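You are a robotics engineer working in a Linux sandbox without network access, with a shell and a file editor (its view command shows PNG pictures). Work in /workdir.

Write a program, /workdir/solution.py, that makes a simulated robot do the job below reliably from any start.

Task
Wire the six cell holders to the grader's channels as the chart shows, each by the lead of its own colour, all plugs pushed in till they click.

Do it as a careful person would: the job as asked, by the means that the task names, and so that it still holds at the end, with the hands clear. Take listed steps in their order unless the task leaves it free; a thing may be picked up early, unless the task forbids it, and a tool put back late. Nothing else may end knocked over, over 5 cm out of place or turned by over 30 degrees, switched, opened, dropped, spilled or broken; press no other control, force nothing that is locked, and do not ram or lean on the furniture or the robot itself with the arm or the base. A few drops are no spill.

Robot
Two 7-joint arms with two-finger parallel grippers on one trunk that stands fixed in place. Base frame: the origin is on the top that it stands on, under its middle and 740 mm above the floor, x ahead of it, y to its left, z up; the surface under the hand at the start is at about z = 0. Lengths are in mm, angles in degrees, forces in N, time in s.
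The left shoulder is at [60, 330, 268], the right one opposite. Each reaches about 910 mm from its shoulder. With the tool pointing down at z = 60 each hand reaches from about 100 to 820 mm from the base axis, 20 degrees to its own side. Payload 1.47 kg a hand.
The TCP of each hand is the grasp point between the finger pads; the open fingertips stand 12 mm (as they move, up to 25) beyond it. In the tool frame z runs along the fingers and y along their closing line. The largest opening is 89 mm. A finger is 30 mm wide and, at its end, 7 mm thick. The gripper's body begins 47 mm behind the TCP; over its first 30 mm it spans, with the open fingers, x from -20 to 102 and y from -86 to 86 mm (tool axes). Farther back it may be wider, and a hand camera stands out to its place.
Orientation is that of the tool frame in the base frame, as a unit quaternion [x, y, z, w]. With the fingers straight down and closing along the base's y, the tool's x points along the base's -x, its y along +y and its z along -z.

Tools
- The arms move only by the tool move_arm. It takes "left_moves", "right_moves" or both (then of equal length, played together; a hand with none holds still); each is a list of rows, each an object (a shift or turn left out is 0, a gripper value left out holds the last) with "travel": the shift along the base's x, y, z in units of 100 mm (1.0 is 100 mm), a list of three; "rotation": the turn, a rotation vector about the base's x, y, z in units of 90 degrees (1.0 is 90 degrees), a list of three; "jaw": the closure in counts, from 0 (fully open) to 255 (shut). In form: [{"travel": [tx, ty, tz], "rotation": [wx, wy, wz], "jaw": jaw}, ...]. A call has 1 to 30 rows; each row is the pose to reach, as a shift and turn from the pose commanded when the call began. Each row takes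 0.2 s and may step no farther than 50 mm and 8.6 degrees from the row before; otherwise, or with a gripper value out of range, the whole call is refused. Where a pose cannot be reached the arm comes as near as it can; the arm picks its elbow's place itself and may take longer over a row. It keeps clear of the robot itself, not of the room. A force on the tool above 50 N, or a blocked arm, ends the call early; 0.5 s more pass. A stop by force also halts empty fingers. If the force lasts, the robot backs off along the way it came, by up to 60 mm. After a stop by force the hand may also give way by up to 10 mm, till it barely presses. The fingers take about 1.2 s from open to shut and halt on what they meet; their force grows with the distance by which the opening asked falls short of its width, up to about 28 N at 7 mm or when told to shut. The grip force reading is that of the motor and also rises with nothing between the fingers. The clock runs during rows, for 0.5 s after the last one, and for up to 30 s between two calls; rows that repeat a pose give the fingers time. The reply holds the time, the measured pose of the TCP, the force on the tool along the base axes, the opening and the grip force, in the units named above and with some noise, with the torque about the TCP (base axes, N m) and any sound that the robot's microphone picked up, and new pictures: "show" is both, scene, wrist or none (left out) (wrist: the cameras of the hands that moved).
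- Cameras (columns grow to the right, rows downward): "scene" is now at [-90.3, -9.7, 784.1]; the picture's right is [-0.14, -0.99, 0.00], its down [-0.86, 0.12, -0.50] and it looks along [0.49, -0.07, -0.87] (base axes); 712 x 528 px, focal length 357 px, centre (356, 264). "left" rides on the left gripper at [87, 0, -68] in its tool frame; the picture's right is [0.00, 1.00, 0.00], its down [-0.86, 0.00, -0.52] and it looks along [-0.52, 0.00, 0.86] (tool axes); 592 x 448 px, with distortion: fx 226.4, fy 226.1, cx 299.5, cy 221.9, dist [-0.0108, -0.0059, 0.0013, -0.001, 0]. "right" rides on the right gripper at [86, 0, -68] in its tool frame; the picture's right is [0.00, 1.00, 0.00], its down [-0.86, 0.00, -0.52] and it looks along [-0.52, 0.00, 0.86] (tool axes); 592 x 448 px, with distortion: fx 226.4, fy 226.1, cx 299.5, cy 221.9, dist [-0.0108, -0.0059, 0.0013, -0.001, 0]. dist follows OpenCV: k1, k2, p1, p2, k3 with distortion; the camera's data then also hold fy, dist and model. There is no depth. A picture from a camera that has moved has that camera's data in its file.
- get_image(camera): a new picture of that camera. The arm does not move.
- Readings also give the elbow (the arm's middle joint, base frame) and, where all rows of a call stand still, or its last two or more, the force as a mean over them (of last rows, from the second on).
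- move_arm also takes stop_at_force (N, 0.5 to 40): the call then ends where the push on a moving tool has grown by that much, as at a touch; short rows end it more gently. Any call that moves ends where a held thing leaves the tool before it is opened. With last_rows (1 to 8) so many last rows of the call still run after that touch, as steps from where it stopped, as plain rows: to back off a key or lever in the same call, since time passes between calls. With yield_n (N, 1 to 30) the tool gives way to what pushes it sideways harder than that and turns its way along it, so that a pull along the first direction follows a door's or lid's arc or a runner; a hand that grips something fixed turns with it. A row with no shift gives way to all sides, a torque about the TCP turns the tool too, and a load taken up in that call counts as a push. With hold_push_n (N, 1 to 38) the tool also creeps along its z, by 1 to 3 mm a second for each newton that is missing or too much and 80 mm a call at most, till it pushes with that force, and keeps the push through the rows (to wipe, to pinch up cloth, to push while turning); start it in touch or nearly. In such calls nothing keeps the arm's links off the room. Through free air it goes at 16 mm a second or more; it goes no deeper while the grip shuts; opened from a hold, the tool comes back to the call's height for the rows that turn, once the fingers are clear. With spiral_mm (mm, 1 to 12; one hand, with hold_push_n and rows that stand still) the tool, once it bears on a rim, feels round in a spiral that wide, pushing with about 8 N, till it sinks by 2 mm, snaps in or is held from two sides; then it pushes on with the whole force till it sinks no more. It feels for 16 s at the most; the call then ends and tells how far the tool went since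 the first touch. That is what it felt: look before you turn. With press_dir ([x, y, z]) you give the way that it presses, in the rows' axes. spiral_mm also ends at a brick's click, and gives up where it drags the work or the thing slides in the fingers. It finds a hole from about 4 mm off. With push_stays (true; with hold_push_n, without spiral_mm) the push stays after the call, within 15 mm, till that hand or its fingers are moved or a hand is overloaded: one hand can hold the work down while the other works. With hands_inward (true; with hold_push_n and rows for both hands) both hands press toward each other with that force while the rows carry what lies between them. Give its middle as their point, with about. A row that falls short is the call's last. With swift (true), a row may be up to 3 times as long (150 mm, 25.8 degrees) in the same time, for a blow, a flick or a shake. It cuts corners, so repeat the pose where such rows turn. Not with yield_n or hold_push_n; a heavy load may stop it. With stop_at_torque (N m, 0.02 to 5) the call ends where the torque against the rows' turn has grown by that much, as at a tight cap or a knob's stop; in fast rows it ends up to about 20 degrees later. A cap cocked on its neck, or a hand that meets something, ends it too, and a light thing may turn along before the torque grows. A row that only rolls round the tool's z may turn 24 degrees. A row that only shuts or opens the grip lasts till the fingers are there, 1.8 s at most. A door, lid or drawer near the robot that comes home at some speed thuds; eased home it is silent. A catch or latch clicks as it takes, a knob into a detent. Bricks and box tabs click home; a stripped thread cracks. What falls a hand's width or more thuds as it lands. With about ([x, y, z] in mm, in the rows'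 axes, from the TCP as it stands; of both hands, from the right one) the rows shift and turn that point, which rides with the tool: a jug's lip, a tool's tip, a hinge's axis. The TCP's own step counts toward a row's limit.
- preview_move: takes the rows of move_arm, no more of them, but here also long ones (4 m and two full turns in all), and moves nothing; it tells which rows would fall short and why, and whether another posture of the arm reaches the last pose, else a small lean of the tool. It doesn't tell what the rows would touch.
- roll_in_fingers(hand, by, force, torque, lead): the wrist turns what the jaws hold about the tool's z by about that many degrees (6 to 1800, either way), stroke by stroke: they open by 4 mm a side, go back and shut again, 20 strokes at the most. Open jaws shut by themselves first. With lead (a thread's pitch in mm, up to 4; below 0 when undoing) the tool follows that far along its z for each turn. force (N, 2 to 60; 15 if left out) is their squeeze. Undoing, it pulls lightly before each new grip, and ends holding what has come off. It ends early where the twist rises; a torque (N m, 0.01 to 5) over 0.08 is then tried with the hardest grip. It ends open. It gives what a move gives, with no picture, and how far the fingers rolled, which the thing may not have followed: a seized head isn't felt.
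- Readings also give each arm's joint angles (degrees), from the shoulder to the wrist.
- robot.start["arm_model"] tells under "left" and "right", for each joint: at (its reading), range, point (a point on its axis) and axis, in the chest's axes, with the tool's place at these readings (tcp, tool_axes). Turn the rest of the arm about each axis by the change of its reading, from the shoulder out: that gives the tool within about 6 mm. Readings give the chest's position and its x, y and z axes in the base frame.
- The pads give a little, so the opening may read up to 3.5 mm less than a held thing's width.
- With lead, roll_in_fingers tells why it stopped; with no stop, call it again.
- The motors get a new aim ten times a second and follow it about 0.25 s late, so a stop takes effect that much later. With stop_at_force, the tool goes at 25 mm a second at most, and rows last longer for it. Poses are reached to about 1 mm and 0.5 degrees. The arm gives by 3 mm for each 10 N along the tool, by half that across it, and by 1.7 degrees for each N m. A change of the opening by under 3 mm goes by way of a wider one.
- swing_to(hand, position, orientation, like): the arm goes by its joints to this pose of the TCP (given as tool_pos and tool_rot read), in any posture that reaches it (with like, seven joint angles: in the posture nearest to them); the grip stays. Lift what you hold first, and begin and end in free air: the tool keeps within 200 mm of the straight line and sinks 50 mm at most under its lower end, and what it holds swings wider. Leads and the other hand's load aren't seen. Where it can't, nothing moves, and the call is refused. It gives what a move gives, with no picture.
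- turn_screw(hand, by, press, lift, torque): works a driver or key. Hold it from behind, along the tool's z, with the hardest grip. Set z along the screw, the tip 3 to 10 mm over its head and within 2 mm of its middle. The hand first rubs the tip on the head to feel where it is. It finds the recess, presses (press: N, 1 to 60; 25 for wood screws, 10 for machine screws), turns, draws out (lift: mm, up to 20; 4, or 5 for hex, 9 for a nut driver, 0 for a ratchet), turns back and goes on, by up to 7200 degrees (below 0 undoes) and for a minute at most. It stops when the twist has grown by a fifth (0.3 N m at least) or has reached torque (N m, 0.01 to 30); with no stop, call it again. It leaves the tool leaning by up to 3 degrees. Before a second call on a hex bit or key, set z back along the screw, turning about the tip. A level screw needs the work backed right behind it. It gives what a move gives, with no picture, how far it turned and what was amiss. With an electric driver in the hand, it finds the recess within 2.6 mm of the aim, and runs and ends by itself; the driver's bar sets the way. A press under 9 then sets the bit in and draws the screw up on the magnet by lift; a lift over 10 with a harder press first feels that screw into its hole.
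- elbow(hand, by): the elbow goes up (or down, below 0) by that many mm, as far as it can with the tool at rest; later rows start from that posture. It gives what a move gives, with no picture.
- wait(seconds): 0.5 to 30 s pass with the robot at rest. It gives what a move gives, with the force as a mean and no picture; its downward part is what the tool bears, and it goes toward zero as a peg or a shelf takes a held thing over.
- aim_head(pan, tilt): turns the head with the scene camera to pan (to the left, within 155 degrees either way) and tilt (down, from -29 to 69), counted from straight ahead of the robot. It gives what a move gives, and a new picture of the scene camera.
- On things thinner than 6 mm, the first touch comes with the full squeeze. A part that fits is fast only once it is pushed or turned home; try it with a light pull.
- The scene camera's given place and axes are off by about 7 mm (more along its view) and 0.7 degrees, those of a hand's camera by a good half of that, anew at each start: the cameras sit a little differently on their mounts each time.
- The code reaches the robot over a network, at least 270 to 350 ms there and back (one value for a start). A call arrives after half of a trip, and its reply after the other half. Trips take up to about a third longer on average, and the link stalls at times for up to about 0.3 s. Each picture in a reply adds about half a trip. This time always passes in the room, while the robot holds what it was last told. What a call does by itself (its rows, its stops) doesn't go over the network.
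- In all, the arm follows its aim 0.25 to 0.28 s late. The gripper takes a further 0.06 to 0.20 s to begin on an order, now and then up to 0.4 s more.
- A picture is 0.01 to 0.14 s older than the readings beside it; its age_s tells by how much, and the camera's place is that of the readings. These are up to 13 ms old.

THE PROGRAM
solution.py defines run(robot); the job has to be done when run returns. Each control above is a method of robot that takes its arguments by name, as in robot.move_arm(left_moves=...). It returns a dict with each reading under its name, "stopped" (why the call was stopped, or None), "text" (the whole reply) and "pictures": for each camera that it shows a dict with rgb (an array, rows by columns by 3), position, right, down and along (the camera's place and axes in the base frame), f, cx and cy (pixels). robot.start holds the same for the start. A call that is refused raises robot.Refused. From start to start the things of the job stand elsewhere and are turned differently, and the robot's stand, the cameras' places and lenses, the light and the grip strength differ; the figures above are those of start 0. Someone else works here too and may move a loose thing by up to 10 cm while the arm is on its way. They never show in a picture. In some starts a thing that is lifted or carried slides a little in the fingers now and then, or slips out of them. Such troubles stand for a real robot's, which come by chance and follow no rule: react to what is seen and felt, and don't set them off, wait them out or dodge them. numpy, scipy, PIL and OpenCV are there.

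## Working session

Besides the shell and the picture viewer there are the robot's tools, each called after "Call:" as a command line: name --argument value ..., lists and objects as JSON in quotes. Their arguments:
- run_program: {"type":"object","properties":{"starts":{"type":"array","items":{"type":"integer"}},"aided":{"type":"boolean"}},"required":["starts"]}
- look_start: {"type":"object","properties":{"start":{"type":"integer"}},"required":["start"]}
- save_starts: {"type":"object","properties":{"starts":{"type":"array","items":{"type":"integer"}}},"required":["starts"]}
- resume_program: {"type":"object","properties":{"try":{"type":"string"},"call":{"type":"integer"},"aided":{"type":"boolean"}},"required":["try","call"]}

Start 0 reads:
clock: 0.0
left_tool_pos: [355.5, 164.2, 332.9]
left_tool_rot: [0.0, 1.0, 0.0, 0.0]
left_force: [-0.2, -0.6, -0.6]
left_ft_torque: [0.0, 0.03, -0.02]
left_width: 88.8
left_finger_force: 0.1
left_joint angles: [61.8, -30.6, -24.4, 125.1, -12.2, 83.3, -138.1]
left_elbow: [28.2, 435.0, 545.1]
right_tool_pos: [358.4, -157.7, 381.4]
right_tool_rot: [0.0, 1.0, 0.0, 0.0]
right_force: [1.0, -0.4, -0.8]
right_ft_torque: [-0.03, -0.03, 0.01]
right_width: 89.1
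right_finger_force: 0.0
right_joint angles: [64.8, -28.3, -25.1, 115.3, -11.6, 90.6, -137.7]
right_elbow: [38.4, -427.4, 547.5]
chest position: [-0.1, 0.0, 267.9]
chest axes: [[1.0, 0.0, 0.0], [0.0, 1.0, 0.0], [0.0, 0.0, 1.0]]
head pan, tilt: [-7.9, 60.3]
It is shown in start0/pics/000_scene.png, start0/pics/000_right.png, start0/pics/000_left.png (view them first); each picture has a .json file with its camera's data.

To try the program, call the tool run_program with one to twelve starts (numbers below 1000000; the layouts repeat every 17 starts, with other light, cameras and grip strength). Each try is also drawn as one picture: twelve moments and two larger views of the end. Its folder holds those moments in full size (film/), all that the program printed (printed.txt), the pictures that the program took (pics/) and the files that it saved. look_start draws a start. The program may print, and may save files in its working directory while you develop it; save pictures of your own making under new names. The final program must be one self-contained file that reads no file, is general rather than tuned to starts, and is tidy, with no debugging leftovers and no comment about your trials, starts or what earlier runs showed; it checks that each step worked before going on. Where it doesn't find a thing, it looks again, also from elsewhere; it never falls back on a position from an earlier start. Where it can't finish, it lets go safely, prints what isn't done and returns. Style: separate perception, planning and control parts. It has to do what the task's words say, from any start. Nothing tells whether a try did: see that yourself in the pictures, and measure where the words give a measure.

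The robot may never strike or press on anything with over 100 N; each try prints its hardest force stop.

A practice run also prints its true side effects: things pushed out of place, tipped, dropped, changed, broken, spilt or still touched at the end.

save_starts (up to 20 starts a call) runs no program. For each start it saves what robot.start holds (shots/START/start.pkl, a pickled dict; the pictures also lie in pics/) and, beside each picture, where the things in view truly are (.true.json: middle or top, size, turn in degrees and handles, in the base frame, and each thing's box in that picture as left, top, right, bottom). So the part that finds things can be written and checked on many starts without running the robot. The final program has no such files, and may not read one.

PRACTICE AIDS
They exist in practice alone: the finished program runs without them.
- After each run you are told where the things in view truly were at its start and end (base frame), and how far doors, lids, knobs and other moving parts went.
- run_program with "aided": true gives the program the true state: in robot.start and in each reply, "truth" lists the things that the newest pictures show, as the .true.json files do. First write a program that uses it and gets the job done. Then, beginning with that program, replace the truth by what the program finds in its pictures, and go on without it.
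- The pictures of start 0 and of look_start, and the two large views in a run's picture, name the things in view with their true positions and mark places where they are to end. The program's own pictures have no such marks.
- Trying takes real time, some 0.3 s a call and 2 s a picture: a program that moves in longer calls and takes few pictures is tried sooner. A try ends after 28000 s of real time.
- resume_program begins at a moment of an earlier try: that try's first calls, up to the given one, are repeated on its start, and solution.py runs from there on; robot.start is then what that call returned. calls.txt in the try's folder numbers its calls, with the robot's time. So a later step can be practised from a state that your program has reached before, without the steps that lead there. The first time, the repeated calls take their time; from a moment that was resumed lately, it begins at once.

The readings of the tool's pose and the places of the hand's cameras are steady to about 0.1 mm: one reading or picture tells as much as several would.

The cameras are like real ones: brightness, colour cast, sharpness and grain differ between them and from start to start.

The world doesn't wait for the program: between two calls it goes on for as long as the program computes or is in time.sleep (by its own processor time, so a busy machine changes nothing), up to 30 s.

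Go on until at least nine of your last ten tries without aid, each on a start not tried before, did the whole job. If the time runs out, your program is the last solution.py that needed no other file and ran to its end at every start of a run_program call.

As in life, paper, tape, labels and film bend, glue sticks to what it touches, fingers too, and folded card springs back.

```bash
cd /workdir; ls -laR . | head -50; cat start0/pics/*.json; nproc; free -g; python3 -c "import cv2, numpy, scipy; print(cv2.__version__, numpy.__version__, scipy.__version__)"; pip list 2>/dev/null
```

```text
.:
total 16
drwxr-xr-x  4 agent agent 4096 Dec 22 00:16 .
drwxr-xr-x 22 root  root  4096 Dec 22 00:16 ..
drwxr-xr-x  2 agent agent 4096 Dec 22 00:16 pics
drwxr-xr-x  3 agent agent 4096 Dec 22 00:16 start0

./pics:
total 8
drwxr-xr-x 2 agent agent 4096 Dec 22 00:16 .
drwxr-xr-x 4 agent agent 4096 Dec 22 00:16 ..

./start0:
total 12
drwxr-xr-x 3 agent agent 4096 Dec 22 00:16 .
drwxr-xr-x 4 agent agent 4096 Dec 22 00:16 ..
drwxr-xr-x 2 agent agent 4096 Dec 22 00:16 pics

./start0/pics:
total 1172
drwxr-xr-x 2 agent agent   4096 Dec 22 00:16 .
drwxr-xr-x 3 agent agent   4096 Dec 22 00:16 ..
-rw-r--r-- 1 agent agent    269 Jan  1  1970 000_left.json
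-rw-r--r-- 1 agent agent 360366 Jan  1  1970 000_left.png
-rw-r--r-- 1 agent agent    273 Jan  1  1970 000_right.json
-rw-r--r-- 1 agent agent 345456 Jan  1  1970 000_right.png
-rw-r--r-- 1 agent agent    195 Jan  1  1970 000_scene.json
-rw-r--r-- 1 agent agent 470000 Jan  1  1970 000_scene.png
{"position": [269.5, 163.8, 400.9], "right": [0.0003, 1.0, -0.001], "down": [0.8561, 0.0003, 0.5167], "along": [0.5167, -0.001, -0.8561], "f": 226.4, "cx": 299.5, "cy": 221.9, "fy": 226.1, "dist": [-0.0108, -0.0059, 0.0013, -0.001, 0], "model": "radial", "age_s": 0.03}{"position": [272.8, -157.2, 449.9], "right": [0.0001, 1.0, -0.0013], "down": [0.8563, 0.0006, 0.5166], "along": [0.5166, -0.0011, -0.8563], "f": 226.4, "cx": 299.5, "cy": 221.9, "fy": 226.1, "dist": [-0.0108, -0.0059, 0.0013, -0.001, 0], "model": "radial", "age_s": 0.019}{"position": [-90.3, -9.7, 784.1], "right": [-0.1382, -0.9904, 0.0], "down": [-0.8604, 0.1201, -0.4953], "along": [0.4905, -0.0684, -0.8687], "f": 356.9, "cx": 356.0, "cy": 264.0, "age_s": 0.045}2
               total        used        free      shared  buff/cache   available
Mem:               3           0           3           0           0           3
Swap:              0           0           0
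4.12.0 2.3.5 1.16.1
```

View /workdir/start0/pics/000_scene.png

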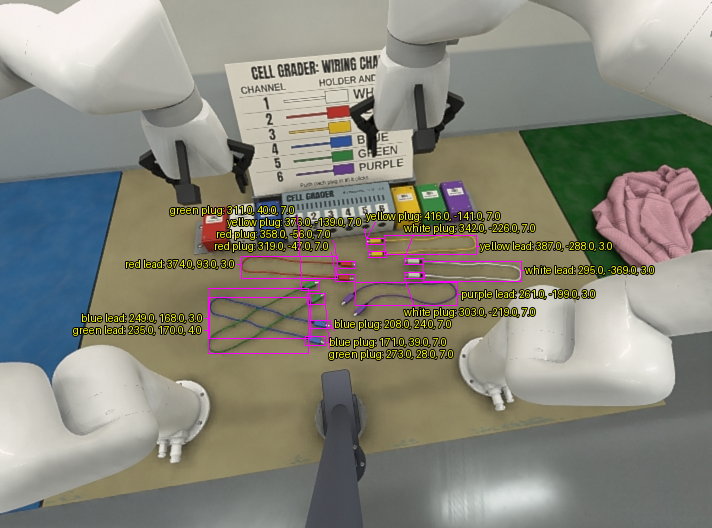

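View /workdir/start0/pics/000_right.png

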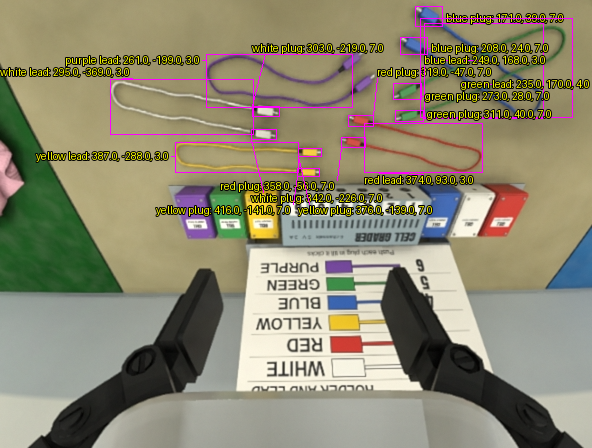

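View /workdir/start0/pics/000_left.png

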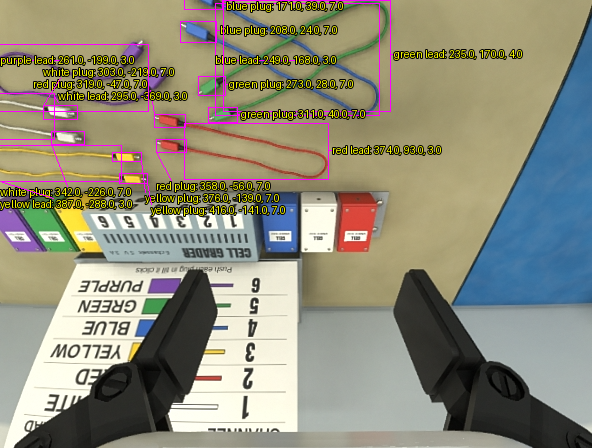

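Call:
save_starts --starts '[0,1,2,3,4,5,6,7,8,9,10,11,12,13,14,15,16]'

```text
shots/0: start.pkl, pics/000_scene.true.json, pics/000_right.true.json, pics/000_left.true.json
shots/1: start.pkl, pics/000_scene.true.json, pics/000_right.true.json, pics/000_left.true.json
shots/2: start.pkl, pics/000_scene.true.json, pics/000_right.true.json, pics/000_left.true.json
shots/3: start.pkl, pics/000_scene.true.json, pics/000_right.true.json, pics/000_left.true.json
shots/4: start.pkl, pics/000_scene.true.json, pics/000_right.true.json, pics/000_left.true.json
shots/5: start.pkl, pics/000_scene.true.json, pics/000_right.true.json, pics/000_left.true.json
shots/6: start.pkl, pics/000_scene.true.json, pics/000_right.true.json, pics/000_left.true.json
shots/7: start.pkl, pics/000_scene.true.json, pics/000_right.true.json, pics/000_left.true.json
shots/8: start.pkl, pics/000_scene.true.json, pics/000_right.true.json, pics/000_left.true.json
shots/9: start.pkl, pics/000_scene.true.json, pics/000_right.true.json, pics/000_left.true.json
shots/10: start.pkl, pics/000_scene.true.json, pics/000_right.true.json, pics/000_left.true.json
shots/11: start.pkl, pics/000_scene.true.json, pics/000_right.true.json, pics/000_left.true.json
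shots/12: start.pkl, pics/000_scene.true.json, pics/000_right.true.json, pics/000_left.true.json
shots/13: start.pkl, pics/000_scene.true.json, pics/000_right.true.json, pics/000_left.true.json
shots/14: start.pkl, pics/000_scene.true.json, pics/000_right.true.json, pics/000_left.true.json
shots/15: start.pkl, pics/000_scene.true.json, pics/000_right.true.json, pics/000_left.true.json
shots/16: start.pkl, pics/000_scene.true.json, pics/000_right.true.json, pics/000_left.true.json
```

Call:
look_start --start 1

```text
clock: 0.0
left_tool_pos: [318.8, 31.7, 383.0]
left_tool_rot: [0.0, 1.0, 0.0, 0.0]
left_force: [-0.1, -0.3, -0.2]
left_ft_torque: [0.01, 0.0, 0.02]
left_width: 88.8
left_finger_force: 0.1
left_joint angles: [45.0, -15.2, 3.4, 107.2, 0.9, 88.0, -131.8]
left_elbow: [40.4, 347.3, 564.4]
right_tool_pos: [417.5, -277.5, 342.3]
right_tool_rot: [0.0, 1.0, 0.0, 0.0]
right_force: [-0.7, -0.2, -0.3]
right_ft_torque: [-0.01, -0.02, 0.0]
right_width: 88.8
right_finger_force: 0.1
right_joint angles: [87.5, -48.4, -50.6, 117.5, -35.5, 96.6, -136.1]
right_elbow: [93.7, -528.6, 486.4]
chest position: [-0.2, 0.0, 268.2]
chest axes: [[1.0, -0.0002, 0.0], [0.0002, 1.0, 0.0], [0.0, 0.0, 1.0]]
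head pan, tilt: [-8.6, 59.2]
pictures: runs/002_start1/pics/000_scene.png, runs/002_start1/pics/000_right.png, runs/002_start1/pics/000_left.png
```

```bash
cd /workdir; ls -R shots/0 runs; cat shots/0/pics/000_scene.true.json; echo; cat shots/0/pics/000_left.true.json; python3 -c "
import pickle
d=pickle.load(open('shots/0/start.pkl','rb'))
for k,v in d.items():
    if k!='pictures': print(k, repr(v))
for k,v in d['pictures'].items():
    print(k,{a:(b if a!='rgb' else b.shape) for a,b in v.items()})
"
```

```text
runs:
002_start1

runs/002_start1:
pics

runs/002_start1/pics:
000_left.json
000_left.png
000_right.json
000_right.png
000_scene.json
000_scene.png

shots/0:
pics
start.pkl

shots/0/pics:
000_left.json
000_left.png
000_left.true.json
000_right.json
000_right.png
000_right.true.json
000_scene.json
000_scene.png
000_scene.true.json
{"time_s": 0.0, "things": [{"name": "red lead", "centre": [374.0, 93.0, 3.0], "corners": [[414.0, 193.0, 2.0], [385.0, 206.0, 2.0], [324.0, -26.0, 7.0], [363.0, -35.0, 7.0]], "top_z": 7.0, "box": [241, 256, 337, 278]}, {"name": "red plug", "centre": [319.0, -47.0, 7.0], "size": [13.0, 13.0, 48.0], "yaw": 90.0, "tilt": 90, "foot_top_z": [0.0, 13.0], "box": [335, 274, 354, 281]}, {"name": "red plug", "centre": [358.0, -56.0, 7.0], "size": [13.0, 13.0, 48.0], "yaw": 74.0, "tilt": 90, "foot_top_z": [0.0, 13.0], "box": [337, 261, 355, 268]}, {"name": "white lead", "centre": [295.0, -369.0, 3.0], "corners": [[338.0, -248.0, 7.0], [298.0, -240.0, 7.0], [257.0, -478.0, 2.0], [285.0, -485.0, 2.0]], "top_z": 7.0, "box": [423, 261, 521, 281]}, {"name": "white plug", "centre": [303.0, -219.0, 7.0], "size": [13.0, 13.0, 48.0], "yaw": 101.0, "tilt": 90, "foot_top_z": [0.0, 13.0], "box": [404, 272, 424, 278]}, {"name": "white plug", "centre": [342.0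, -226.0, 7.0], "size": [13.0, 13.0, 48.0], "yaw": 47.0, "tilt": 90, "foot_top_z": [0.0, 13.0], "box": [404, 258, 423, 264]}, {"name": "blue lead", "centre": [249.0, 168.0, 3.0], "corners": [[308.0, 270.0, 2.0], [279.0, 278.0, 2.0], [180.0, 59.0, 7.0], [216.0, 45.0, 7.0]], "top_z": 7.0, "box": [209, 297, 310, 338]}, {"name": "blue plug", "centre": [171.0, 39.0, 7.0], "size": [13.0, 13.0, 48.0], "yaw": 90.0, "tilt": 90, "foot_top_z": [0.0, 13.0], "box": [305, 336, 325, 345]}, {"name": "blue plug", "centre": [208.0, 24.0, 7.0], "size": [13.0, 13.0, 48.0], "yaw": 94.0, "tilt": 90, "foot_top_z": [0.0, 13.0], "box": [310, 320, 330, 328]}, {"name": "yellow lead", "centre": [387.0, -288.0, 3.0], "corners": [[415.0, -163.0, 7.0], [375.0, -161.0, 7.0], [362.0, -395.0, 2.0], [394.0, -400.0, 2.0]], "top_z": 7.0, "box": [384, 235, 476, 254]}, {"name": "yellow plug", "centre": [376.0, -139.0, 7.0], "size": [13.0, 13.0, 48.0], "yaw": 86.0, "tilt": 90, "foot_top_z": [0.0, 13.0], "box": [368, 251, 386, 257]}, {"name": "yellow plug", "centre": [416.0, -141.0, 7.0], "size": [13.0, 13.0, 48.0], "yaw": 41.0, "tilt": 90, "foot_top_z": [0.0, 13.0], "box": [366, 238, 384, 244]}, {"name": "green lead", "centre": [235.0, 170.0, 4.0], "corners": [[306.0, 61.0, 7.0], [205.0, 277.0, 3.0], [180.0, 267.0, 2.0], [264.0, 48.0, 7.0]], "top_z": 7.0, "box": [208, 288, 308, 353]}, {"name": "green plug", "centre": [273.0, 28.0, 7.0], "size": [13.0, 13.0, 48.0], "yaw": -65.0, "tilt": 89, "foot_top_z": [0.0, 14.0], "box": [307, 293, 325, 304]}, {"name": "green plug", "centre": [311.0, 40.0, 7.0], "size": [13.0, 13.0, 48.0], "yaw": 54.0, "tilt": 90, "foot_top_z": [0.0, 13.0], "box": [301, 280, 319, 290]}, {"name": "purple lead", "centre": [261.0, -199.0, 3.0], "corners": [[275.0, -67.0, 7.0], [243.0, -91.0, 7.0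], [235.0, -308.0, 2.0], [268.0, -304.0, 2.0]], "top_z": 7.0, "box": [355, 282, 457, 305]}]}
{"time_s": 0.0, "things": [{"name": "red lead", "centre": [374.0, 93.0, 3.0], "corners": [[414.0, 193.0, 2.0], [385.0, 206.0, 2.0], [324.0, -26.0, 7.0], [363.0, -35.0, 7.0]], "top_z": 7.0, "box": [184, 123, 328, 179]}, {"name": "red plug", "centre": [319.0, -47.0, 7.0], "size": [13.0, 13.0, 48.0], "yaw": 90.0, "tilt": 90, "foot_top_z": [0.0, 13.0], "box": [154, 114, 185, 127]}, {"name": "red plug", "centre": [358.0, -56.0, 7.0], "size": [13.0, 13.0, 48.0], "yaw": 74.0, "tilt": 90, "foot_top_z": [0.0, 13.0], "box": [156, 139, 186, 152]}, {"name": "white lead", "centre": [295.0, -369.0, 3.0], "corners": [[338.0, -248.0, 7.0], [298.0, -240.0, 7.0], [257.0, -478.0, 2.0], [285.0, -485.0, 2.0]], "top_z": 7.0, "box": [-17, 93, 54, 139]}, {"name": "white plug", "centre": [303.0, -219.0, 7.0], "size": [13.0, 13.0, 48.0], "yaw": 101.0, "tilt": 90, "foot_top_z": [0.0, 13.0], "box": [43, 105, 77, 119]}, {"name": "white plug", "centre": [342.0, -226.0, 7.0], "size": [13.0, 13.0, 48.0], "yaw": 47.0, "tilt": 90, "foot_top_z": [0.0, 13.0], "box": [51, 131, 84, 144]}, {"name": "blue lead", "centre": [249.0, 168.0, 3.0], "corners": [[308.0, 270.0, 2.0], [279.0, 278.0, 2.0], [180.0, 59.0, 7.0], [216.0, 45.0, 7.0]], "top_z": 7.0, "box": [215, 3, 379, 115]}, {"name": "blue plug", "centre": [171.0, 39.0, 7.0], "size": [13.0, 13.0, 48.0], "yaw": 90.0, "tilt": 90, "foot_top_z": [0.0, 13.0], "box": [184, -17, 222, 9]}, {"name": "blue plug", "centre": [208.0, 24.0, 7.0], "size": [13.0, 13.0, 48.0], "yaw": 94.0, "tilt": 90, "foot_top_z": [0.0, 13.0], "box": [180, 21, 216, 42]}, {"name": "yellow lead", "centre": [387.0, -288.0, 3.0], "corners": [[415.0, -163.0, 7.0], [375.0, -161.0, 7.0], [362.0, -395.0, 2.0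], [394.0, -400.0, 2.0]], "top_z": 7.0, "box": [-14, 145, 121, 181]}, {"name": "yellow plug", "centre": [376.0, -139.0, 7.0], "size": [13.0, 13.0, 48.0], "yaw": 86.0, "tilt": 90, "foot_top_z": [0.0, 13.0], "box": [112, 152, 141, 161]}, {"name": "yellow plug", "centre": [416.0, -141.0, 7.0], "size": [13.0, 13.0, 48.0], "yaw": 41.0, "tilt": 90, "foot_top_z": [0.0, 13.0], "box": [119, 173, 147, 183]}, {"name": "green lead", "centre": [235.0, 170.0, 4.0], "corners": [[306.0, 61.0, 7.0], [205.0, 277.0, 3.0], [180.0, 267.0, 2.0], [264.0, 48.0, 7.0]], "top_z": 7.0, "box": [223, 0, 390, 111]}, {"name": "green plug", "centre": [273.0, 28.0, 7.0], "size": [13.0, 13.0, 48.0], "yaw": -65.0, "tilt": 89, "foot_top_z": [0.0, 14.0], "box": [198, 76, 225, 95]}, {"name": "green plug", "centre": [311.0, 40.0, 7.0], "size": [13.0, 13.0, 48.0], "yaw": 54.0, "tilt": 90, "foot_top_z": [0.0, 13.0], "box": [208, 107, 237, 122]}, {"name": "purple lead", "centre": [261.0, -199.0, 3.0], "corners": [[275.0, -67.0, 7.0], [243.0, -91.0, 7.0], [235.0, -308.0, 2.0], [268.0, -304.0, 2.0]], "top_z": 7.0, "box": [-15, 44, 148, 111]}]}stopped None
text 'clock: 0.0\nleft_tool_pos: [355.5, 164.2, 332.9]\nleft_tool_rot: [0.0, 1.0, 0.0, 0.0]\nleft_force: [-0.2, -0.6, -0.6]\nleft_ft_torque: [0.0, 0.03, -0.02]\nleft_width: 88.8\nleft_finger_force: 0.1\nleft_joint angles: [61.8, -30.6, -24.4, 125.1, -12.2, 83.3, -138.1]\nleft_elbow: [28.2, 435.0, 545.1]\nright_tool_pos: [358.4, -157.7, 381.4]\nright_tool_rot: [0.0, 1.0, 0.0, 0.0]\nright_force: [1.0, -0.4, -0.8]\nright_ft_torque: [-0.03, -0.03, 0.01]\nright_width: 89.1\nright_finger_force: 0.0\nright_joint angles: [64.8, -28.3, -25.1, 115.3, -11.6, 90.6, -137.7]\nright_elbow: [38.4, -427.4, 547.5]\nchest position: [-0.1, 0.0, 267.9]\nchest axes: [[1.0, 0.0, 0.0], [0.0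, 1.0, 0.0], [0.0, 0.0, 1.0]]\nhead pan, tilt: [-7.9, 60.3]'
clock 0.0
left_tool_pos [355.5, 164.2, 332.9]
left_tool_rot [0.0, 1.0, 0.0, 0.0]
left_force [-0.2, -0.6, -0.6]
left_ft_torque [0.0, 0.03, -0.02]
left_width 88.8
left_finger_force 0.1
left_joint angles [61.8, -30.6, -24.4, 125.1, -12.2, 83.3, -138.1]
left_elbow [28.2, 435.0, 545.1]
right_tool_pos [358.4, -157.7, 381.4]
right_tool_rot [0.0, 1.0, 0.0, 0.0]
right_force [1.0, -0.4, -0.8]
right_ft_torque [-0.03, -0.03, 0.01]
right_width 89.1
right_finger_force 0.0
right_joint angles [64.8, -28.3, -25.1, 115.3, -11.6, 90.6, -137.7]
right_elbow [38.4, -427.4, 547.5]
chest position [-0.1, 0.0, 267.9]
chest axes [[1.0, 0.0, 0.0], [0.0, 1.0, 0.0], [0.0, 0.0, 1.0]]
head pan, tilt [-7.9, 60.3]
arm_model {'left': {'at': [61.75, -30.59, -24.43, 125.15, -12.24, 83.31, -138.15], 'range': [[-175.0, 175.0], [-116.0, 118.0], [-175.0, 175.0], [-3.0, 181.0], [-175.0, 175.0], [-95.0, 178.0], [-175.0, 175.0]], 'point': [[60.0, 330.0, 0.0], [60.0, 330.0, 0.0], [-10.6, 461.4, 252.3], [28.0, 435.4, 276.6], [299.0, 214.8, 311.9], [299.0, 214.8, 311.9], [355.6, 164.1, 214.8]], 'axis': [[0.0, 0.0, -1.0], [0.8809, 0.4733, 0.0], [0.2409, -0.4483, -0.8608], [0.6336, 0.7445, -0.2105], [-0.7398, 0.6626, 0.1166], [0.6672, 0.7449, 0.0], [0.0, -0.0001, 1.0]], 'slides': [False, False, False, False, False, False, False], 'tcp': [355.6, 164.1, 65.0], 'tool_axes': [[-1.0, 0.0, 0.0], [0.0, 1.0, 0.0001], [0.0, 0.0001, -1.0]]}, 'right': {'at': [64.77, -28.26, -25.06, 115.35, -11.58, 90.6, -137.73], 'range': [[-175.0, 175.0], [-116.0, 118.0], [-175.0, 175.0], [-3.0, 181.0], [-175.0, 175.0], [-95.0, 178.0], [-175.0, 175.0]], 'point': [[60.0, -330.0, 0.0], [60.0, -330.0, 0.0], [0.9, -455.5, 258.1], [38.9, -427.1, 280.6], [302.2, -208.8, 360.1], [302.2, -208.8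, 360.1], [358.4, -157.7, 263.1]], 'axis': [[0.0, 0.0, 1.0], [-0.9046, 0.4262, 0.0], [-0.2018, -0.4283, 0.8808], [-0.6604, 0.7236, 0.2005], [0.74, 0.6725, 0.0104], [-0.6726, 0.7401, -0.0001], [0.0001, -0.0001, -1.0]], 'slides': [False, False, False, False, False, False, False], 'tcp': [358.4, -157.7, 113.3], 'tool_axes': [[-1.0, 0.0001, -0.0001], [0.0001, 1.0, -0.0001], [0.0001, -0.0001, -1.0]]}}
scene {'position': array([-90.3,  -9.7, 784.1]), 'right': array([-0.1382, -0.9904,  0.    ]), 'down': array([-0.8604,  0.1201, -0.4953]), 'along': array([ 0.4905, -0.0684, -0.8687]), 'f': 356.9, 'cx': 356.0, 'cy': 264.0, 'age_s': 0.045, 'rgb': (528, 712, 3)}
right {'position': array([ 272.8, -157.2,  449.9]), 'right': array([ 1.0e-04,  1.0e+00, -1.3e-03]), 'down': array([8.563e-01, 6.000e-04, 5.166e-01]), 'along': array([ 0.5166, -0.0011, -0.8563]), 'f': 226.4, 'cx': 299.5, 'cy': 221.9, 'fy': 226.1, 'dist': array([-0.0108, -0.0059,  0.0013, -0.001 ,  0.    ]), 'model': 'radial', 'age_s': 0.019, 'rgb': (448, 592, 3)}
left {'position': array([269.5, 163.8, 400.9]), 'right': array([ 3.e-04,  1.e+00, -1.e-03]), 'down': array([8.561e-01, 3.000e-04, 5.167e-01]), 'along': array([ 0.5167, -0.001 , -0.8561]), 'f': 226.4, 'cx': 299.5, 'cy': 221.9, 'fy': 226.1, 'dist': array([-0.0108, -0.0059,  0.0013, -0.001 ,  0.    ]), 'model': 'radial', 'age_s': 0.03, 'rgb': (448, 592, 3)}
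```

View /workdir/runs/002_start1/pics/000_scene.png

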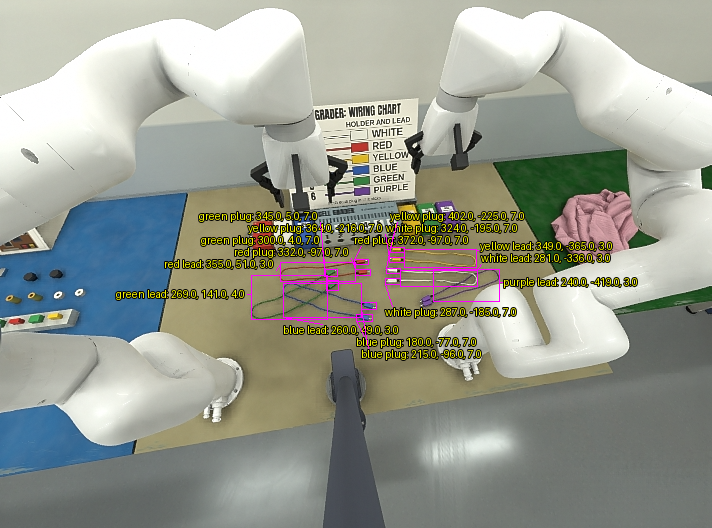

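```bash
cd /workdir; mkdir -p tmp; cat > tmp/mont.py <<'E'
import cv2, numpy as np
ims=[]
for s in range(17):
    im=cv2.imread(f'shots/{s}/pics/000_scene.png')[40:400,130:610]
    im=im.copy()
    cv2.putText(im,str(s),(5,25),0,0.8,(0,0,255),2)
    ims.append(im)
ims.append(np.zeros_like(ims[0]))
for k in range(2):
    rows=[np.hstack(ims[k*9+i*3:k*9+i*3+3]) for i in range(3)]
    cv2.imwrite(f'tmp/m{k}.png',np.vstack(rows))
im=cv2.imread('shots/0/pics/000_scene.png')[40:370,180:540]
cv2.imwrite('tmp/z.png',cv2.resize(im,None,fx=4,fy=4,interpolation=cv2.INTER_CUBIC))
E
python3 tmp/mont.py
```

```text
(no output)
```

View /workdir/tmp/m0.png

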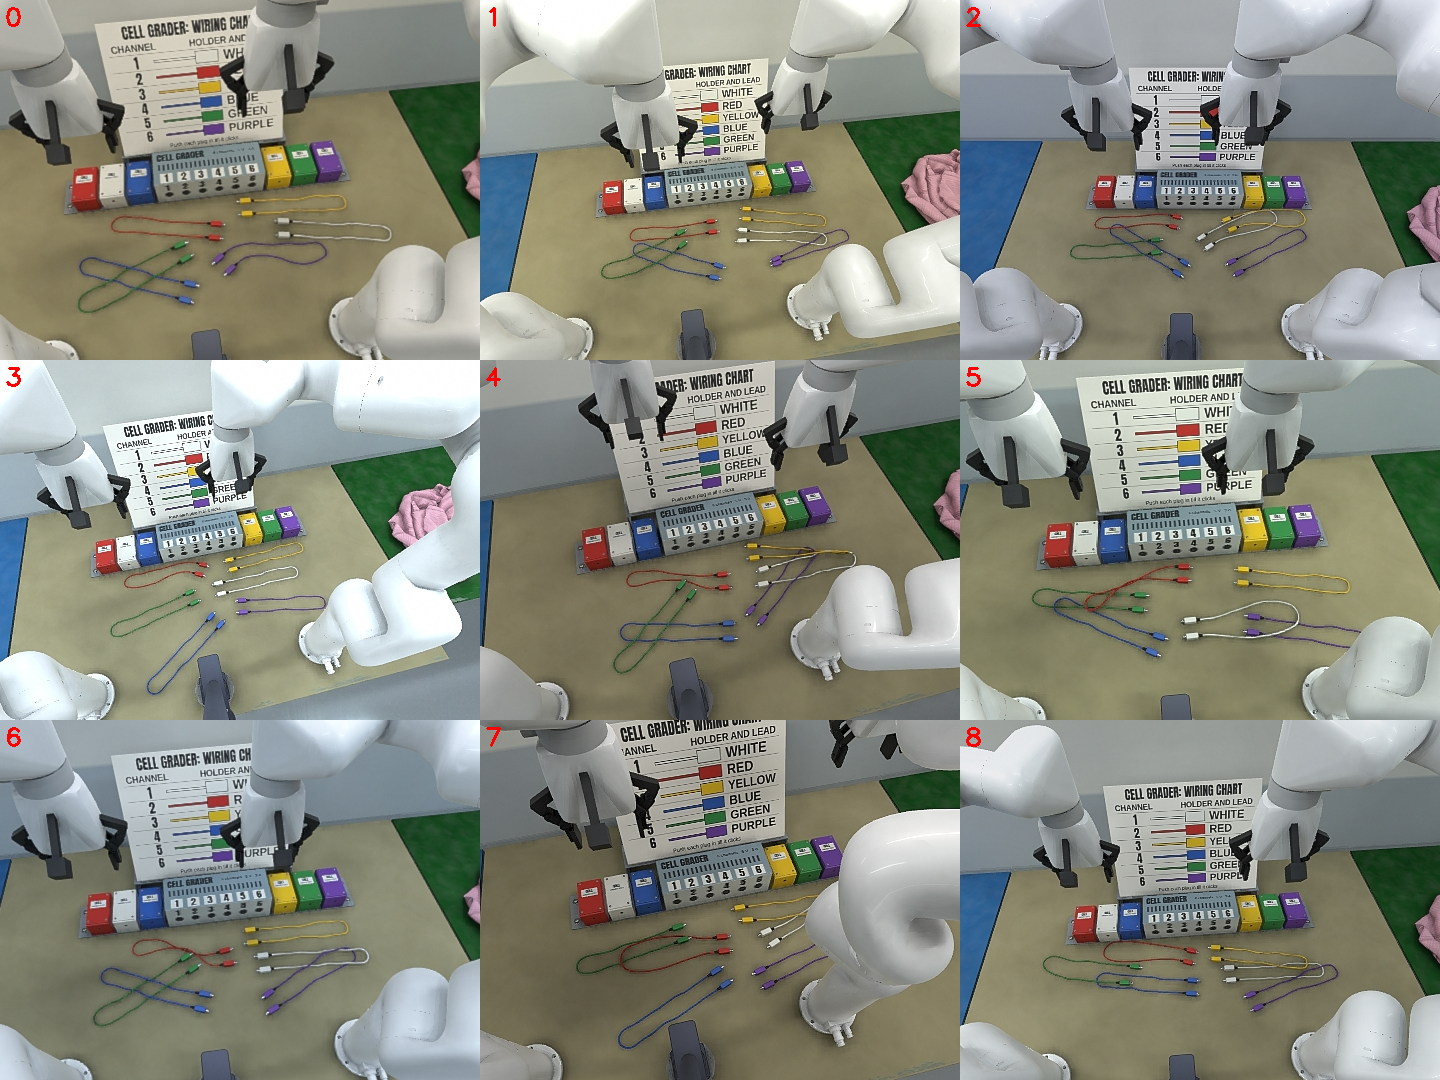

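View /workdir/tmp/m1.png

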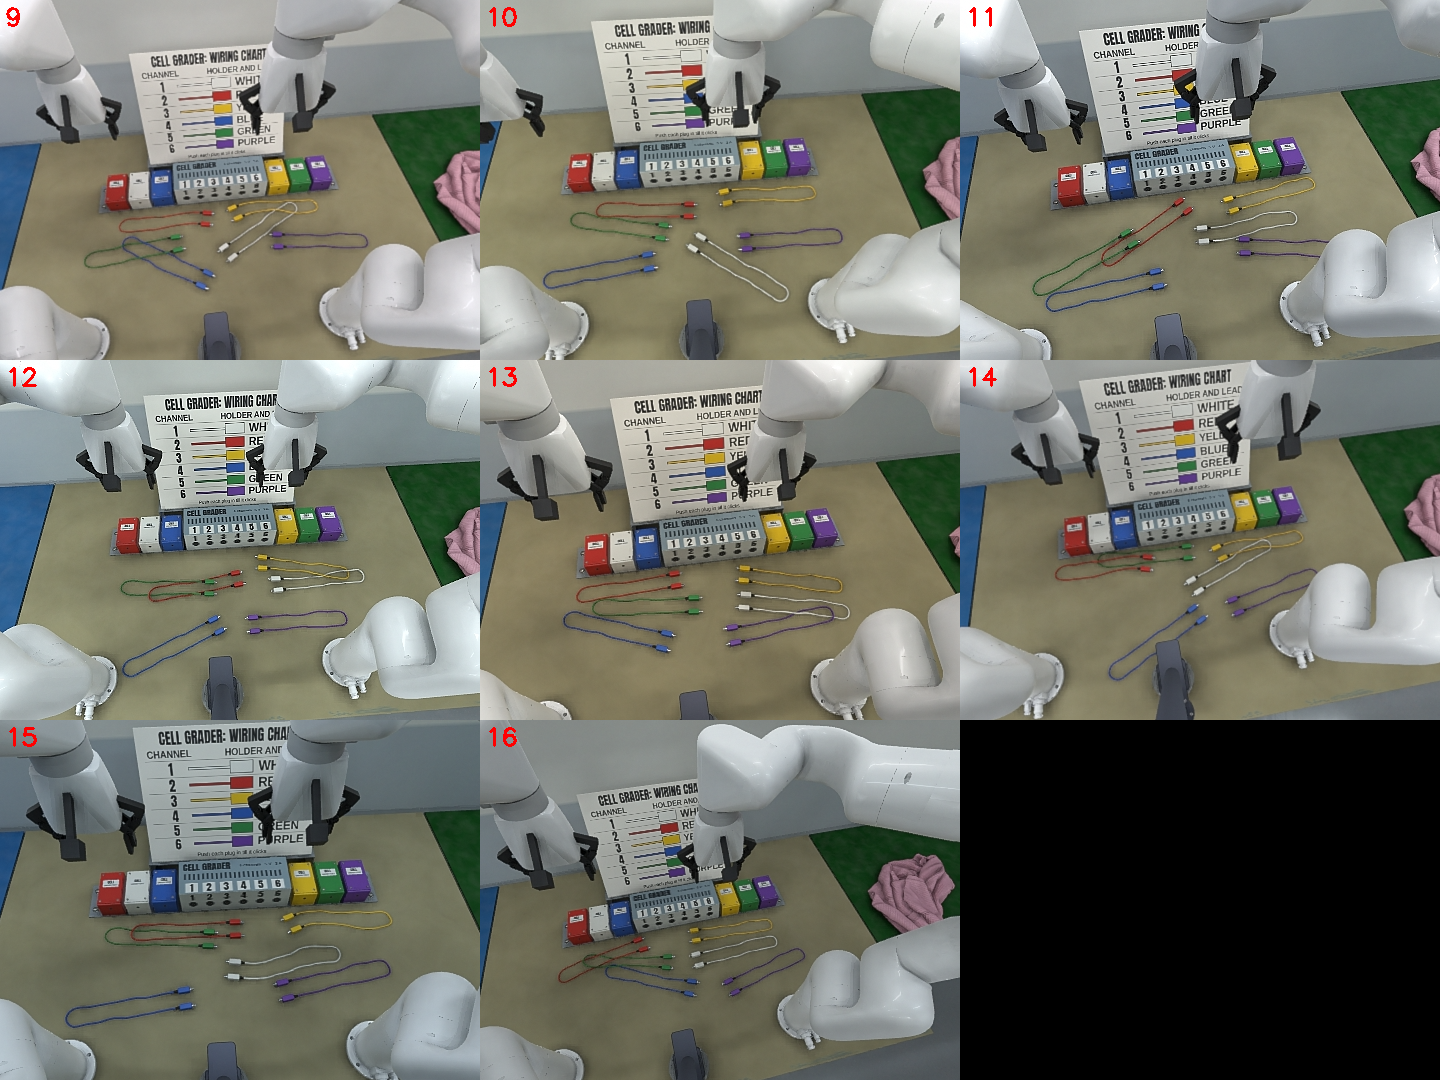

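View /workdir/tmp/z.png

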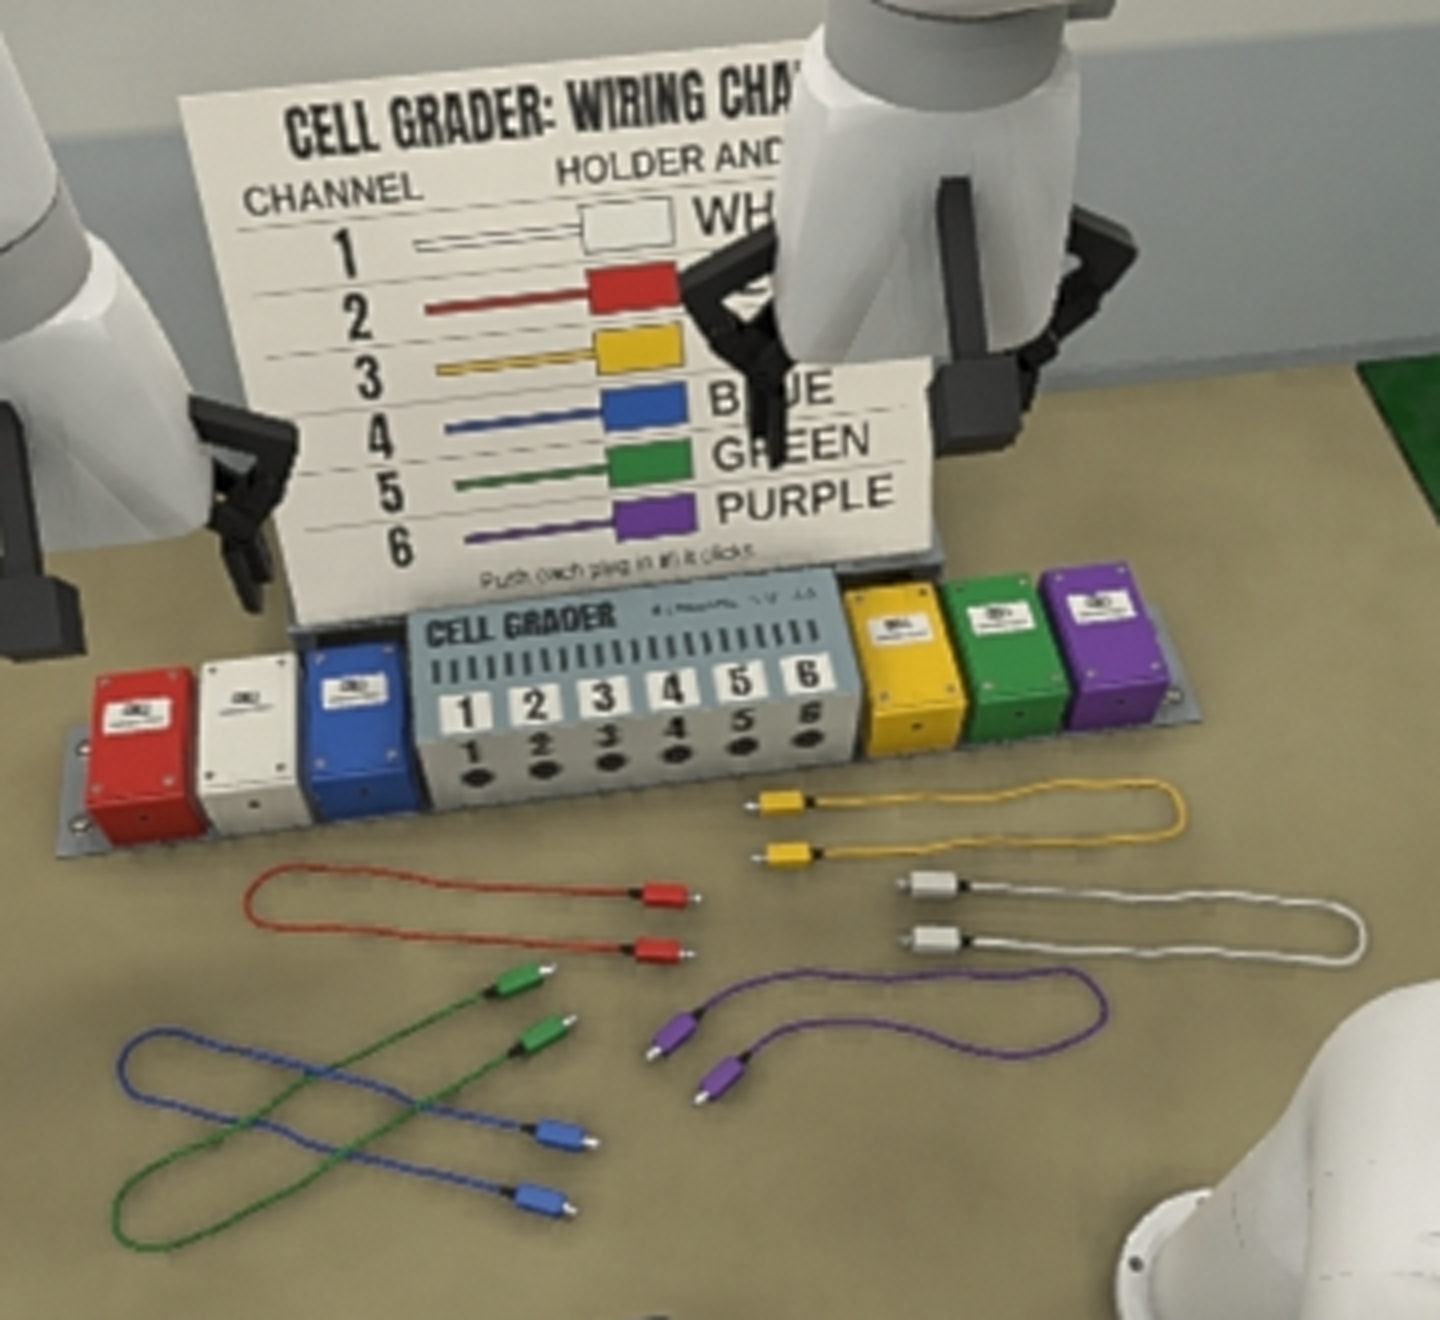

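```bash
cd /workdir; cat > tmp/tr.py <<'E'
import json, pickle, numpy as np
names=set()
for s in range(17):
    d=pickle.load(open(f'shots/{s}/start.pkl','rb'))
    th={}
    for c in ['scene','left','right']:
        for t in json.load(open(f'shots/{s}/pics/000_{c}.true.json'))['things']:
            names.add(t['name']); th[(t['name'],tuple(t['centre']))]=t
    print(s, d['left_tool_pos'], d['right_tool_pos'], d['head pan, tilt'], d['pictures']['scene']['position'], d['pictures']['scene']['f'], d['pictures']['left']['f'],d['pictures']['right']['f'],d['arm_model']['left']['point'][0],d['chest position'])
    print('    ', [(k[0].split()[0][:3],int(k[1][0]),int(k[1][1])) for k in th if 'plug' in k[0]])
    for k,t in th.items():
        if 'plug' not in k[0] and 'lead' not in k[0]: print('      ',t)
print(names)
E
python3 tmp/tr.py
```

```text
0 [355.5, 164.2, 332.9] [358.4, -157.7, 381.4] [-7.9, 60.3] [-90.3  -9.7 784.1] 356.9 226.4 226.4 [60.0, 330.0, 0.0] [-0.1, 0.0, 267.9]
     [('red', 319, -47), ('red', 358, -56), ('whi', 303, -219), ('whi', 342, -226), ('blu', 171, 39), ('blu', 208, 24), ('yel', 376, -139), ('yel', 416, -141), ('gre', 273, 28), ('gre', 311, 40)]
1 [318.8, 31.7, 383.0] [417.5, -277.5, 342.3] [-8.6, 59.2] [-89.1 -10.7 785.5] 276.9 226.4 226.4 [60.0, 330.0, 0.0] [-0.2, 0.0, 268.2]
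     [('red', 332, -97), ('red', 372, -97), ('whi', 287, -185), ('whi', 324, -195), ('blu', 180, -77), ('blu', 215, -96), ('yel', 364, -216), ('yel', 402, -225), ('gre', 300, 4), ('gre', 345, 5)]
2 [365.3, 140.7, 370.8] [372.0, -122.8, 378.7] [-0.7, 59.0] [-88.   -0.9 785.7] 276.9 226.4 226.4 [60.0, 330.0, 0.0] [0.1, 0.0, 267.9]
     [('red', 373, 31), ('red', 411, 21), ('whi', 301, -83), ('whi', 333, -60), ('blu', 213, 15), ('blu', 247, -6), ('yel', 363, -161), ('yel', 400, -145), ('gre', 279, 83), ('gre', 324, 85)]
3 [357.6, 159.3, 356.4] [438.3, -148.7, 291.8] [-13.0, 62.3] [-93.9 -15.2 781.8] 271.9 226.4 226.4 [60.0, 330.0, 0.0] [-0.0, -0.1, 268.0]
     [('red', 370, -25), ('red', 404, -46), ('whi', 282, -83), ('whi', 322, -81), ('blu', 180, -55), ('blu', 213, -32), ('yel', 362, -141), ('yel', 402, -138), ('gre', 271, 9), ('gre', 310, 18)]
4 [462.7, -7.3, 345.8] [346.1, -307.2, 332.0] [-14.3, 63.4] [-95.8 -16.4 780.4] 316.9 226.4 226.4 [60.0, 330.0, 0.0] [-0.1, -0.1, 268.0]
     [('red', 260, -149), ('red', 299, -155), ('whi', 244, -255), ('whi', 288, -270), ('blu', 121, -123), ('blu', 159, -133), ('yel', 328, -257), ('yel', 367, -263), ('gre', 259, -60), ('gre', 293, -39)]
5 [350.4, 174.9, 365.2] [357.4, -159.9, 344.5] [-5.8, 59.9] [-89.4  -7.1 784.6] 359.2 226.4 226.4 [60.0, 330.0, 0.0] [-0.1, 0.0, 268.0]
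     [('red', 375, -42), ('red', 414, -48), ('whi', 224, -50), ('whi', 264, -49), ('blu', 195, 45), ('blu', 230, 26), ('yel', 351, -190), ('yel', 391, -198), ('gre', 304, 73), ('gre', 343, 66)]
6 [350.6, 174.2, 361.9] [365.1, -141.5, 318.5] [-7.8, 60.0] [-89.9  -9.6 784.5] 344.9 226.4 226.4 [60.0, 330.0, 0.0] [-0.1, 0.1, 268.0]
     [('red', 310, -61), ('red', 349, -56), ('whi', 280, -150), ('whi', 320, -151), ('blu', 199, 23), ('blu', 235, 9), ('yel', 362, -132), ('yel', 402, -133), ('gre', 307, 30), ('gre', 343, 47)]
7 [317.3, 43.7, 378.9] [419.2, -425.6, 361.0] [-12.7, 64.4] [-96.6 -14.3 779.2] 341.3 226.4 226.4 [60.0, 330.0, 0.0] [0.1, -0.0, 268.1]
     [('red', 246, -134), ('red', 286, -139), ('whi', 239, -261), ('whi', 274, -250), ('blu', 162, -116), ('blu', 200, -102), ('yel', 317, -214), ('yel', 358, -205), ('gre', 299, -41), ('gre', 338, -36)]
8 [426.1, 180.4, 299.0] [340.2, -193.8, 369.3] [-3.8, 58.6] [-87.7  -4.7 786.2] 306.0 226.4 226.4 [60.0, 330.0, 0.0] [-0.1, -0.0, 267.9]
     [('red', 352, -37), ('red', 389, -50), ('whi', 284, -152), ('whi', 324, -154), ('blu', 254, -38), ('blu', 293, -44), ('yel', 355, -120), ('yel', 394, -123), ('gre', 301, 145), ('gre', 350, 118)]
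9 [456.2, 234.5, 303.8] [353.8, -167.7, 379.5] [-7.2, 60.1] [-89.9  -8.9 784.4] 295.7 226.4 226.4 [60.0, 330.0, 0.0] [0.2, 0.2, 268.0]
     [('red', 363, 4), ('red', 402, -5), ('whi', 245, -64), ('whi', 279, -43), ('blu', 173, 32), ('blu', 207, 10), ('yel', 373, -98), ('yel', 410, -84), ('gre', 287, 89), ('gre', 329, 95)]
10 [387.2, 334.5, 323.1] [379.9, -94.9, 325.8] [-5.1, 62.8] [-93.2  -5.9 781.1] 319.7 226.4 226.4 [60.0, 330.0, 0.0] [0.0, 0.0, 268.0]
     [('red', 335, 10), ('red', 375, 6), ('whi', 237, 5), ('whi', 268, -20), ('blu', 190, 122), ('blu', 230, 126), ('yel', 369, -103), ('yel', 409, -97), ('gre', 275, 91), ('gre', 314, 81)]
11 [428.5, 175.1, 279.3] [359.2, -156.3, 361.7] [-9.9, 60.6] [-91.1 -12.  783.7] 327.3 226.4 226.4 [60.0, 330.0, 0.0] [-0.0, 0.1, 268.2]
     [('red', 372, -98), ('red', 407, -78), ('whi', 272, -124), ('whi', 312, -127), ('blu', 170, 12), ('blu', 210, 14), ('yel', 352, -225), ('yel', 391, -219), ('gre', 295, 62), ('gre', 332, 78)]
12 [428.0, 176.2, 307.8] [430.7, -169.2, 292.1] [-4.5, 63.1] [-93.5  -5.2 780.8] 291.0 226.4 226.4 [60.0, 330.0, 0.0] [-0.0, -0.1, 268.1]
     [('red', 309, -68), ('red', 348, -62), ('whi', 281, -184), ('whi', 320, -182), ('blu', 166, -2), ('blu', 203, 14), ('yel', 360, -148), ('yel', 398, -153), ('gre', 284, 21), ('gre', 324, 17)]
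13 [356.2, 162.6, 359.2] [414.6, -205.6, 282.8] [-8.6, 59.0] [-88.8 -10.8 785.8] 330.5 226.4 226.4 [60.0, 330.0, 0.0] [0.0, -0.0, 267.9]
     [('red', 377, 10), ('red', 417, 11), ('whi', 286, -157), ('whi', 324, -170), ('blu', 208, 62), ('blu', 245, 46), ('yel', 367, -173), ('yel', 405, -184), ('gre', 295, -28), ('gre', 335, -32)]
14 [436.8, 152.5, 279.8] [321.5, -223.7, 383.0] [-10.4, 65.9] [-98.2 -11.3 777.6] 299.9 226.4 226.4 [60.0, 330.0, 0.0] [-0.1, 0.0, 267.9]
     [('red', 315, 31), ('red', 354, 19), ('whi', 220, -108), ('whi', 257, -92), ('blu', 137, -97), ('blu', 173, -80), ('yel', 311, -197), ('yel', 349, -186), ('gre', 329, -96), ('gre', 369, -99)]
15 [348.2, 179.2, 352.7] [362.5, -148.2, 345.3] [-3.6, 60.7] [-90.3  -4.3 783.7] 354.5 226.4 226.4 [60.0, 330.0, 0.0] [-0.1, 0.1, 268.1]
     [('red', 362, -50), ('red', 402, -52), ('whi', 248, -38), ('whi', 288, -44), ('blu', 183, 76), ('blu', 222, 81), ('yel', 371, -206), ('yel', 408, -192), ('gre', 337, 20), ('gre', 377, 16)]
16 [357.6, 159.6, 378.3] [360.4, -152.8, 312.8] [-13.2, 60.6] [-91.8 -16.  783.8] 278.3 226.4 226.4 [60.0, 330.0, 0.0] [-0.0, 0.0, 268.0]
     [('red', 377, 74), ('red', 416, 88), ('whi', 281, -89), ('whi', 321, -87), ('blu', 197, -38), ('blu', 233, -55), ('yel', 371, -99), ('yel', 411, -101), ('gre', 297, 13), ('gre', 333, 2)]
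{'blue lead', 'blue plug', 'yellow plug', 'green plug', 'green lead', 'red plug', 'yellow lead', 'white lead', 'red lead', 'purple lead', 'white plug'}
```

```bash
mkdir -p /workdir/dev; cd /workdir; cat > dev/base.py <<'E'
import numpy as np, cv2, pickle, time
from scipy.spatial.transform import Rotation as Rot
R0=np.diag([-1.,1.,-1.])
def toolR(yaw=0,pitch=0):
    # pitch>0: fingers swing forward (towards the heading)
    return Rot.from_euler('z',yaw,degrees=True).as_matrix()@Rot.from_euler('y',-pitch,degrees=True).as_matrix()@R0
class Bot:
    def __init__(s,robot):
        s.r=robot; s.last=robot.start; s.log=[]
        s.cmd={h:(np.array(robot.start[h+'_tool_pos'],float),Rot.from_quat(robot.start[h+'_tool_rot']).as_matrix()) for h in('left','right')}
    def pose(s,h):
        return np.array(s.last[h+'_tool_pos'],float),Rot.from_quat(s.last[h+'_tool_rot']).as_matrix()
    def go(s,h,p=None,R=None,jaw=None,step=40,rstep=8,extra=0,**kw):
        p0,Ra=s.cmd[h]
        p=p0 if p is None else np.array(p,float); R=Ra if R is None else R
        rv=Rot.from_matrix(R@Ra.T).as_rotvec(degrees=True)
        n=max(1,int(np.ceil(max(np.linalg.norm(p-p0)/step,np.linalg.norm(rv)/rstep))))
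        rows=[]
        for i in list(range(1,n+1))+[n]*extra:
            row={'travel':((p-p0)*i/n/100).tolist(),'rotation':(rv*i/n/90).tolist()}
            if jaw is not None: row['jaw']=int(jaw)
            rows.append(row)
        s.last=s.r.move_arm(**{h+'_moves':rows},**kw)
        s.cmd[h]=(p,R)
        if s.last['stopped']: s.cmd[h]=s.pose(h)
        s.log.append(s.last)
        print(h,'->',np.round(p,1),'got',s.last[h+'_tool_pos'],'w',s.last[h+'_width'],'F',s.last[h+'_force'],'stop',s.last['stopped'],'t',s.last['clock'], s.last[h+'_joint angles'])
        return s.last
    def save(s):
        pickle.dump(s.log,open('log.pkl','wb'))
E
cat dev/base.py > solution.py; cat >> solution.py <<'E'
def run(robot):
    b=Bot(robot)
    print([m for m in dir(robot) if not m.startswith('_')])
    b.go('right',[300,-380,330],toolR(0))
    r=b.go('left',[380,100,200],toolR(0),show='both')
    print(r['text']); print(r.keys())
    b.go('left',[390,20,90],toolR(0),show='wrist')
    b.go('left',[390,-110,90],toolR(0),show='wrist')
    b.go('left',[400,-110,60],toolR(0),show='wrist')
    b.go('left',[400,-110,60],toolR(0),jaw=255,show='wrist')
    b.go('left',[400,-270,60],toolR(0),jaw=200,show='wrist')
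    b.go('left',[400,180,60],toolR(0),jaw=150,show='both')
    b.go('left',[380,20,100],toolR(0,30),jaw=0,show='wrist')
    b.go('left',[320,-47,100],toolR(0),show='wrist')
    b.go('left',[320,-47,50],toolR(0),show='wrist')
    b.go('left',[380,-139,100],toolR(90),show='wrist')
    b.go('left',[376,-139,50],toolR(90),jaw=150,show='both')
    b.go('left',[376,-139,250],toolR(0),show='both')
    b.save()
E
```

```text
(no output)
```

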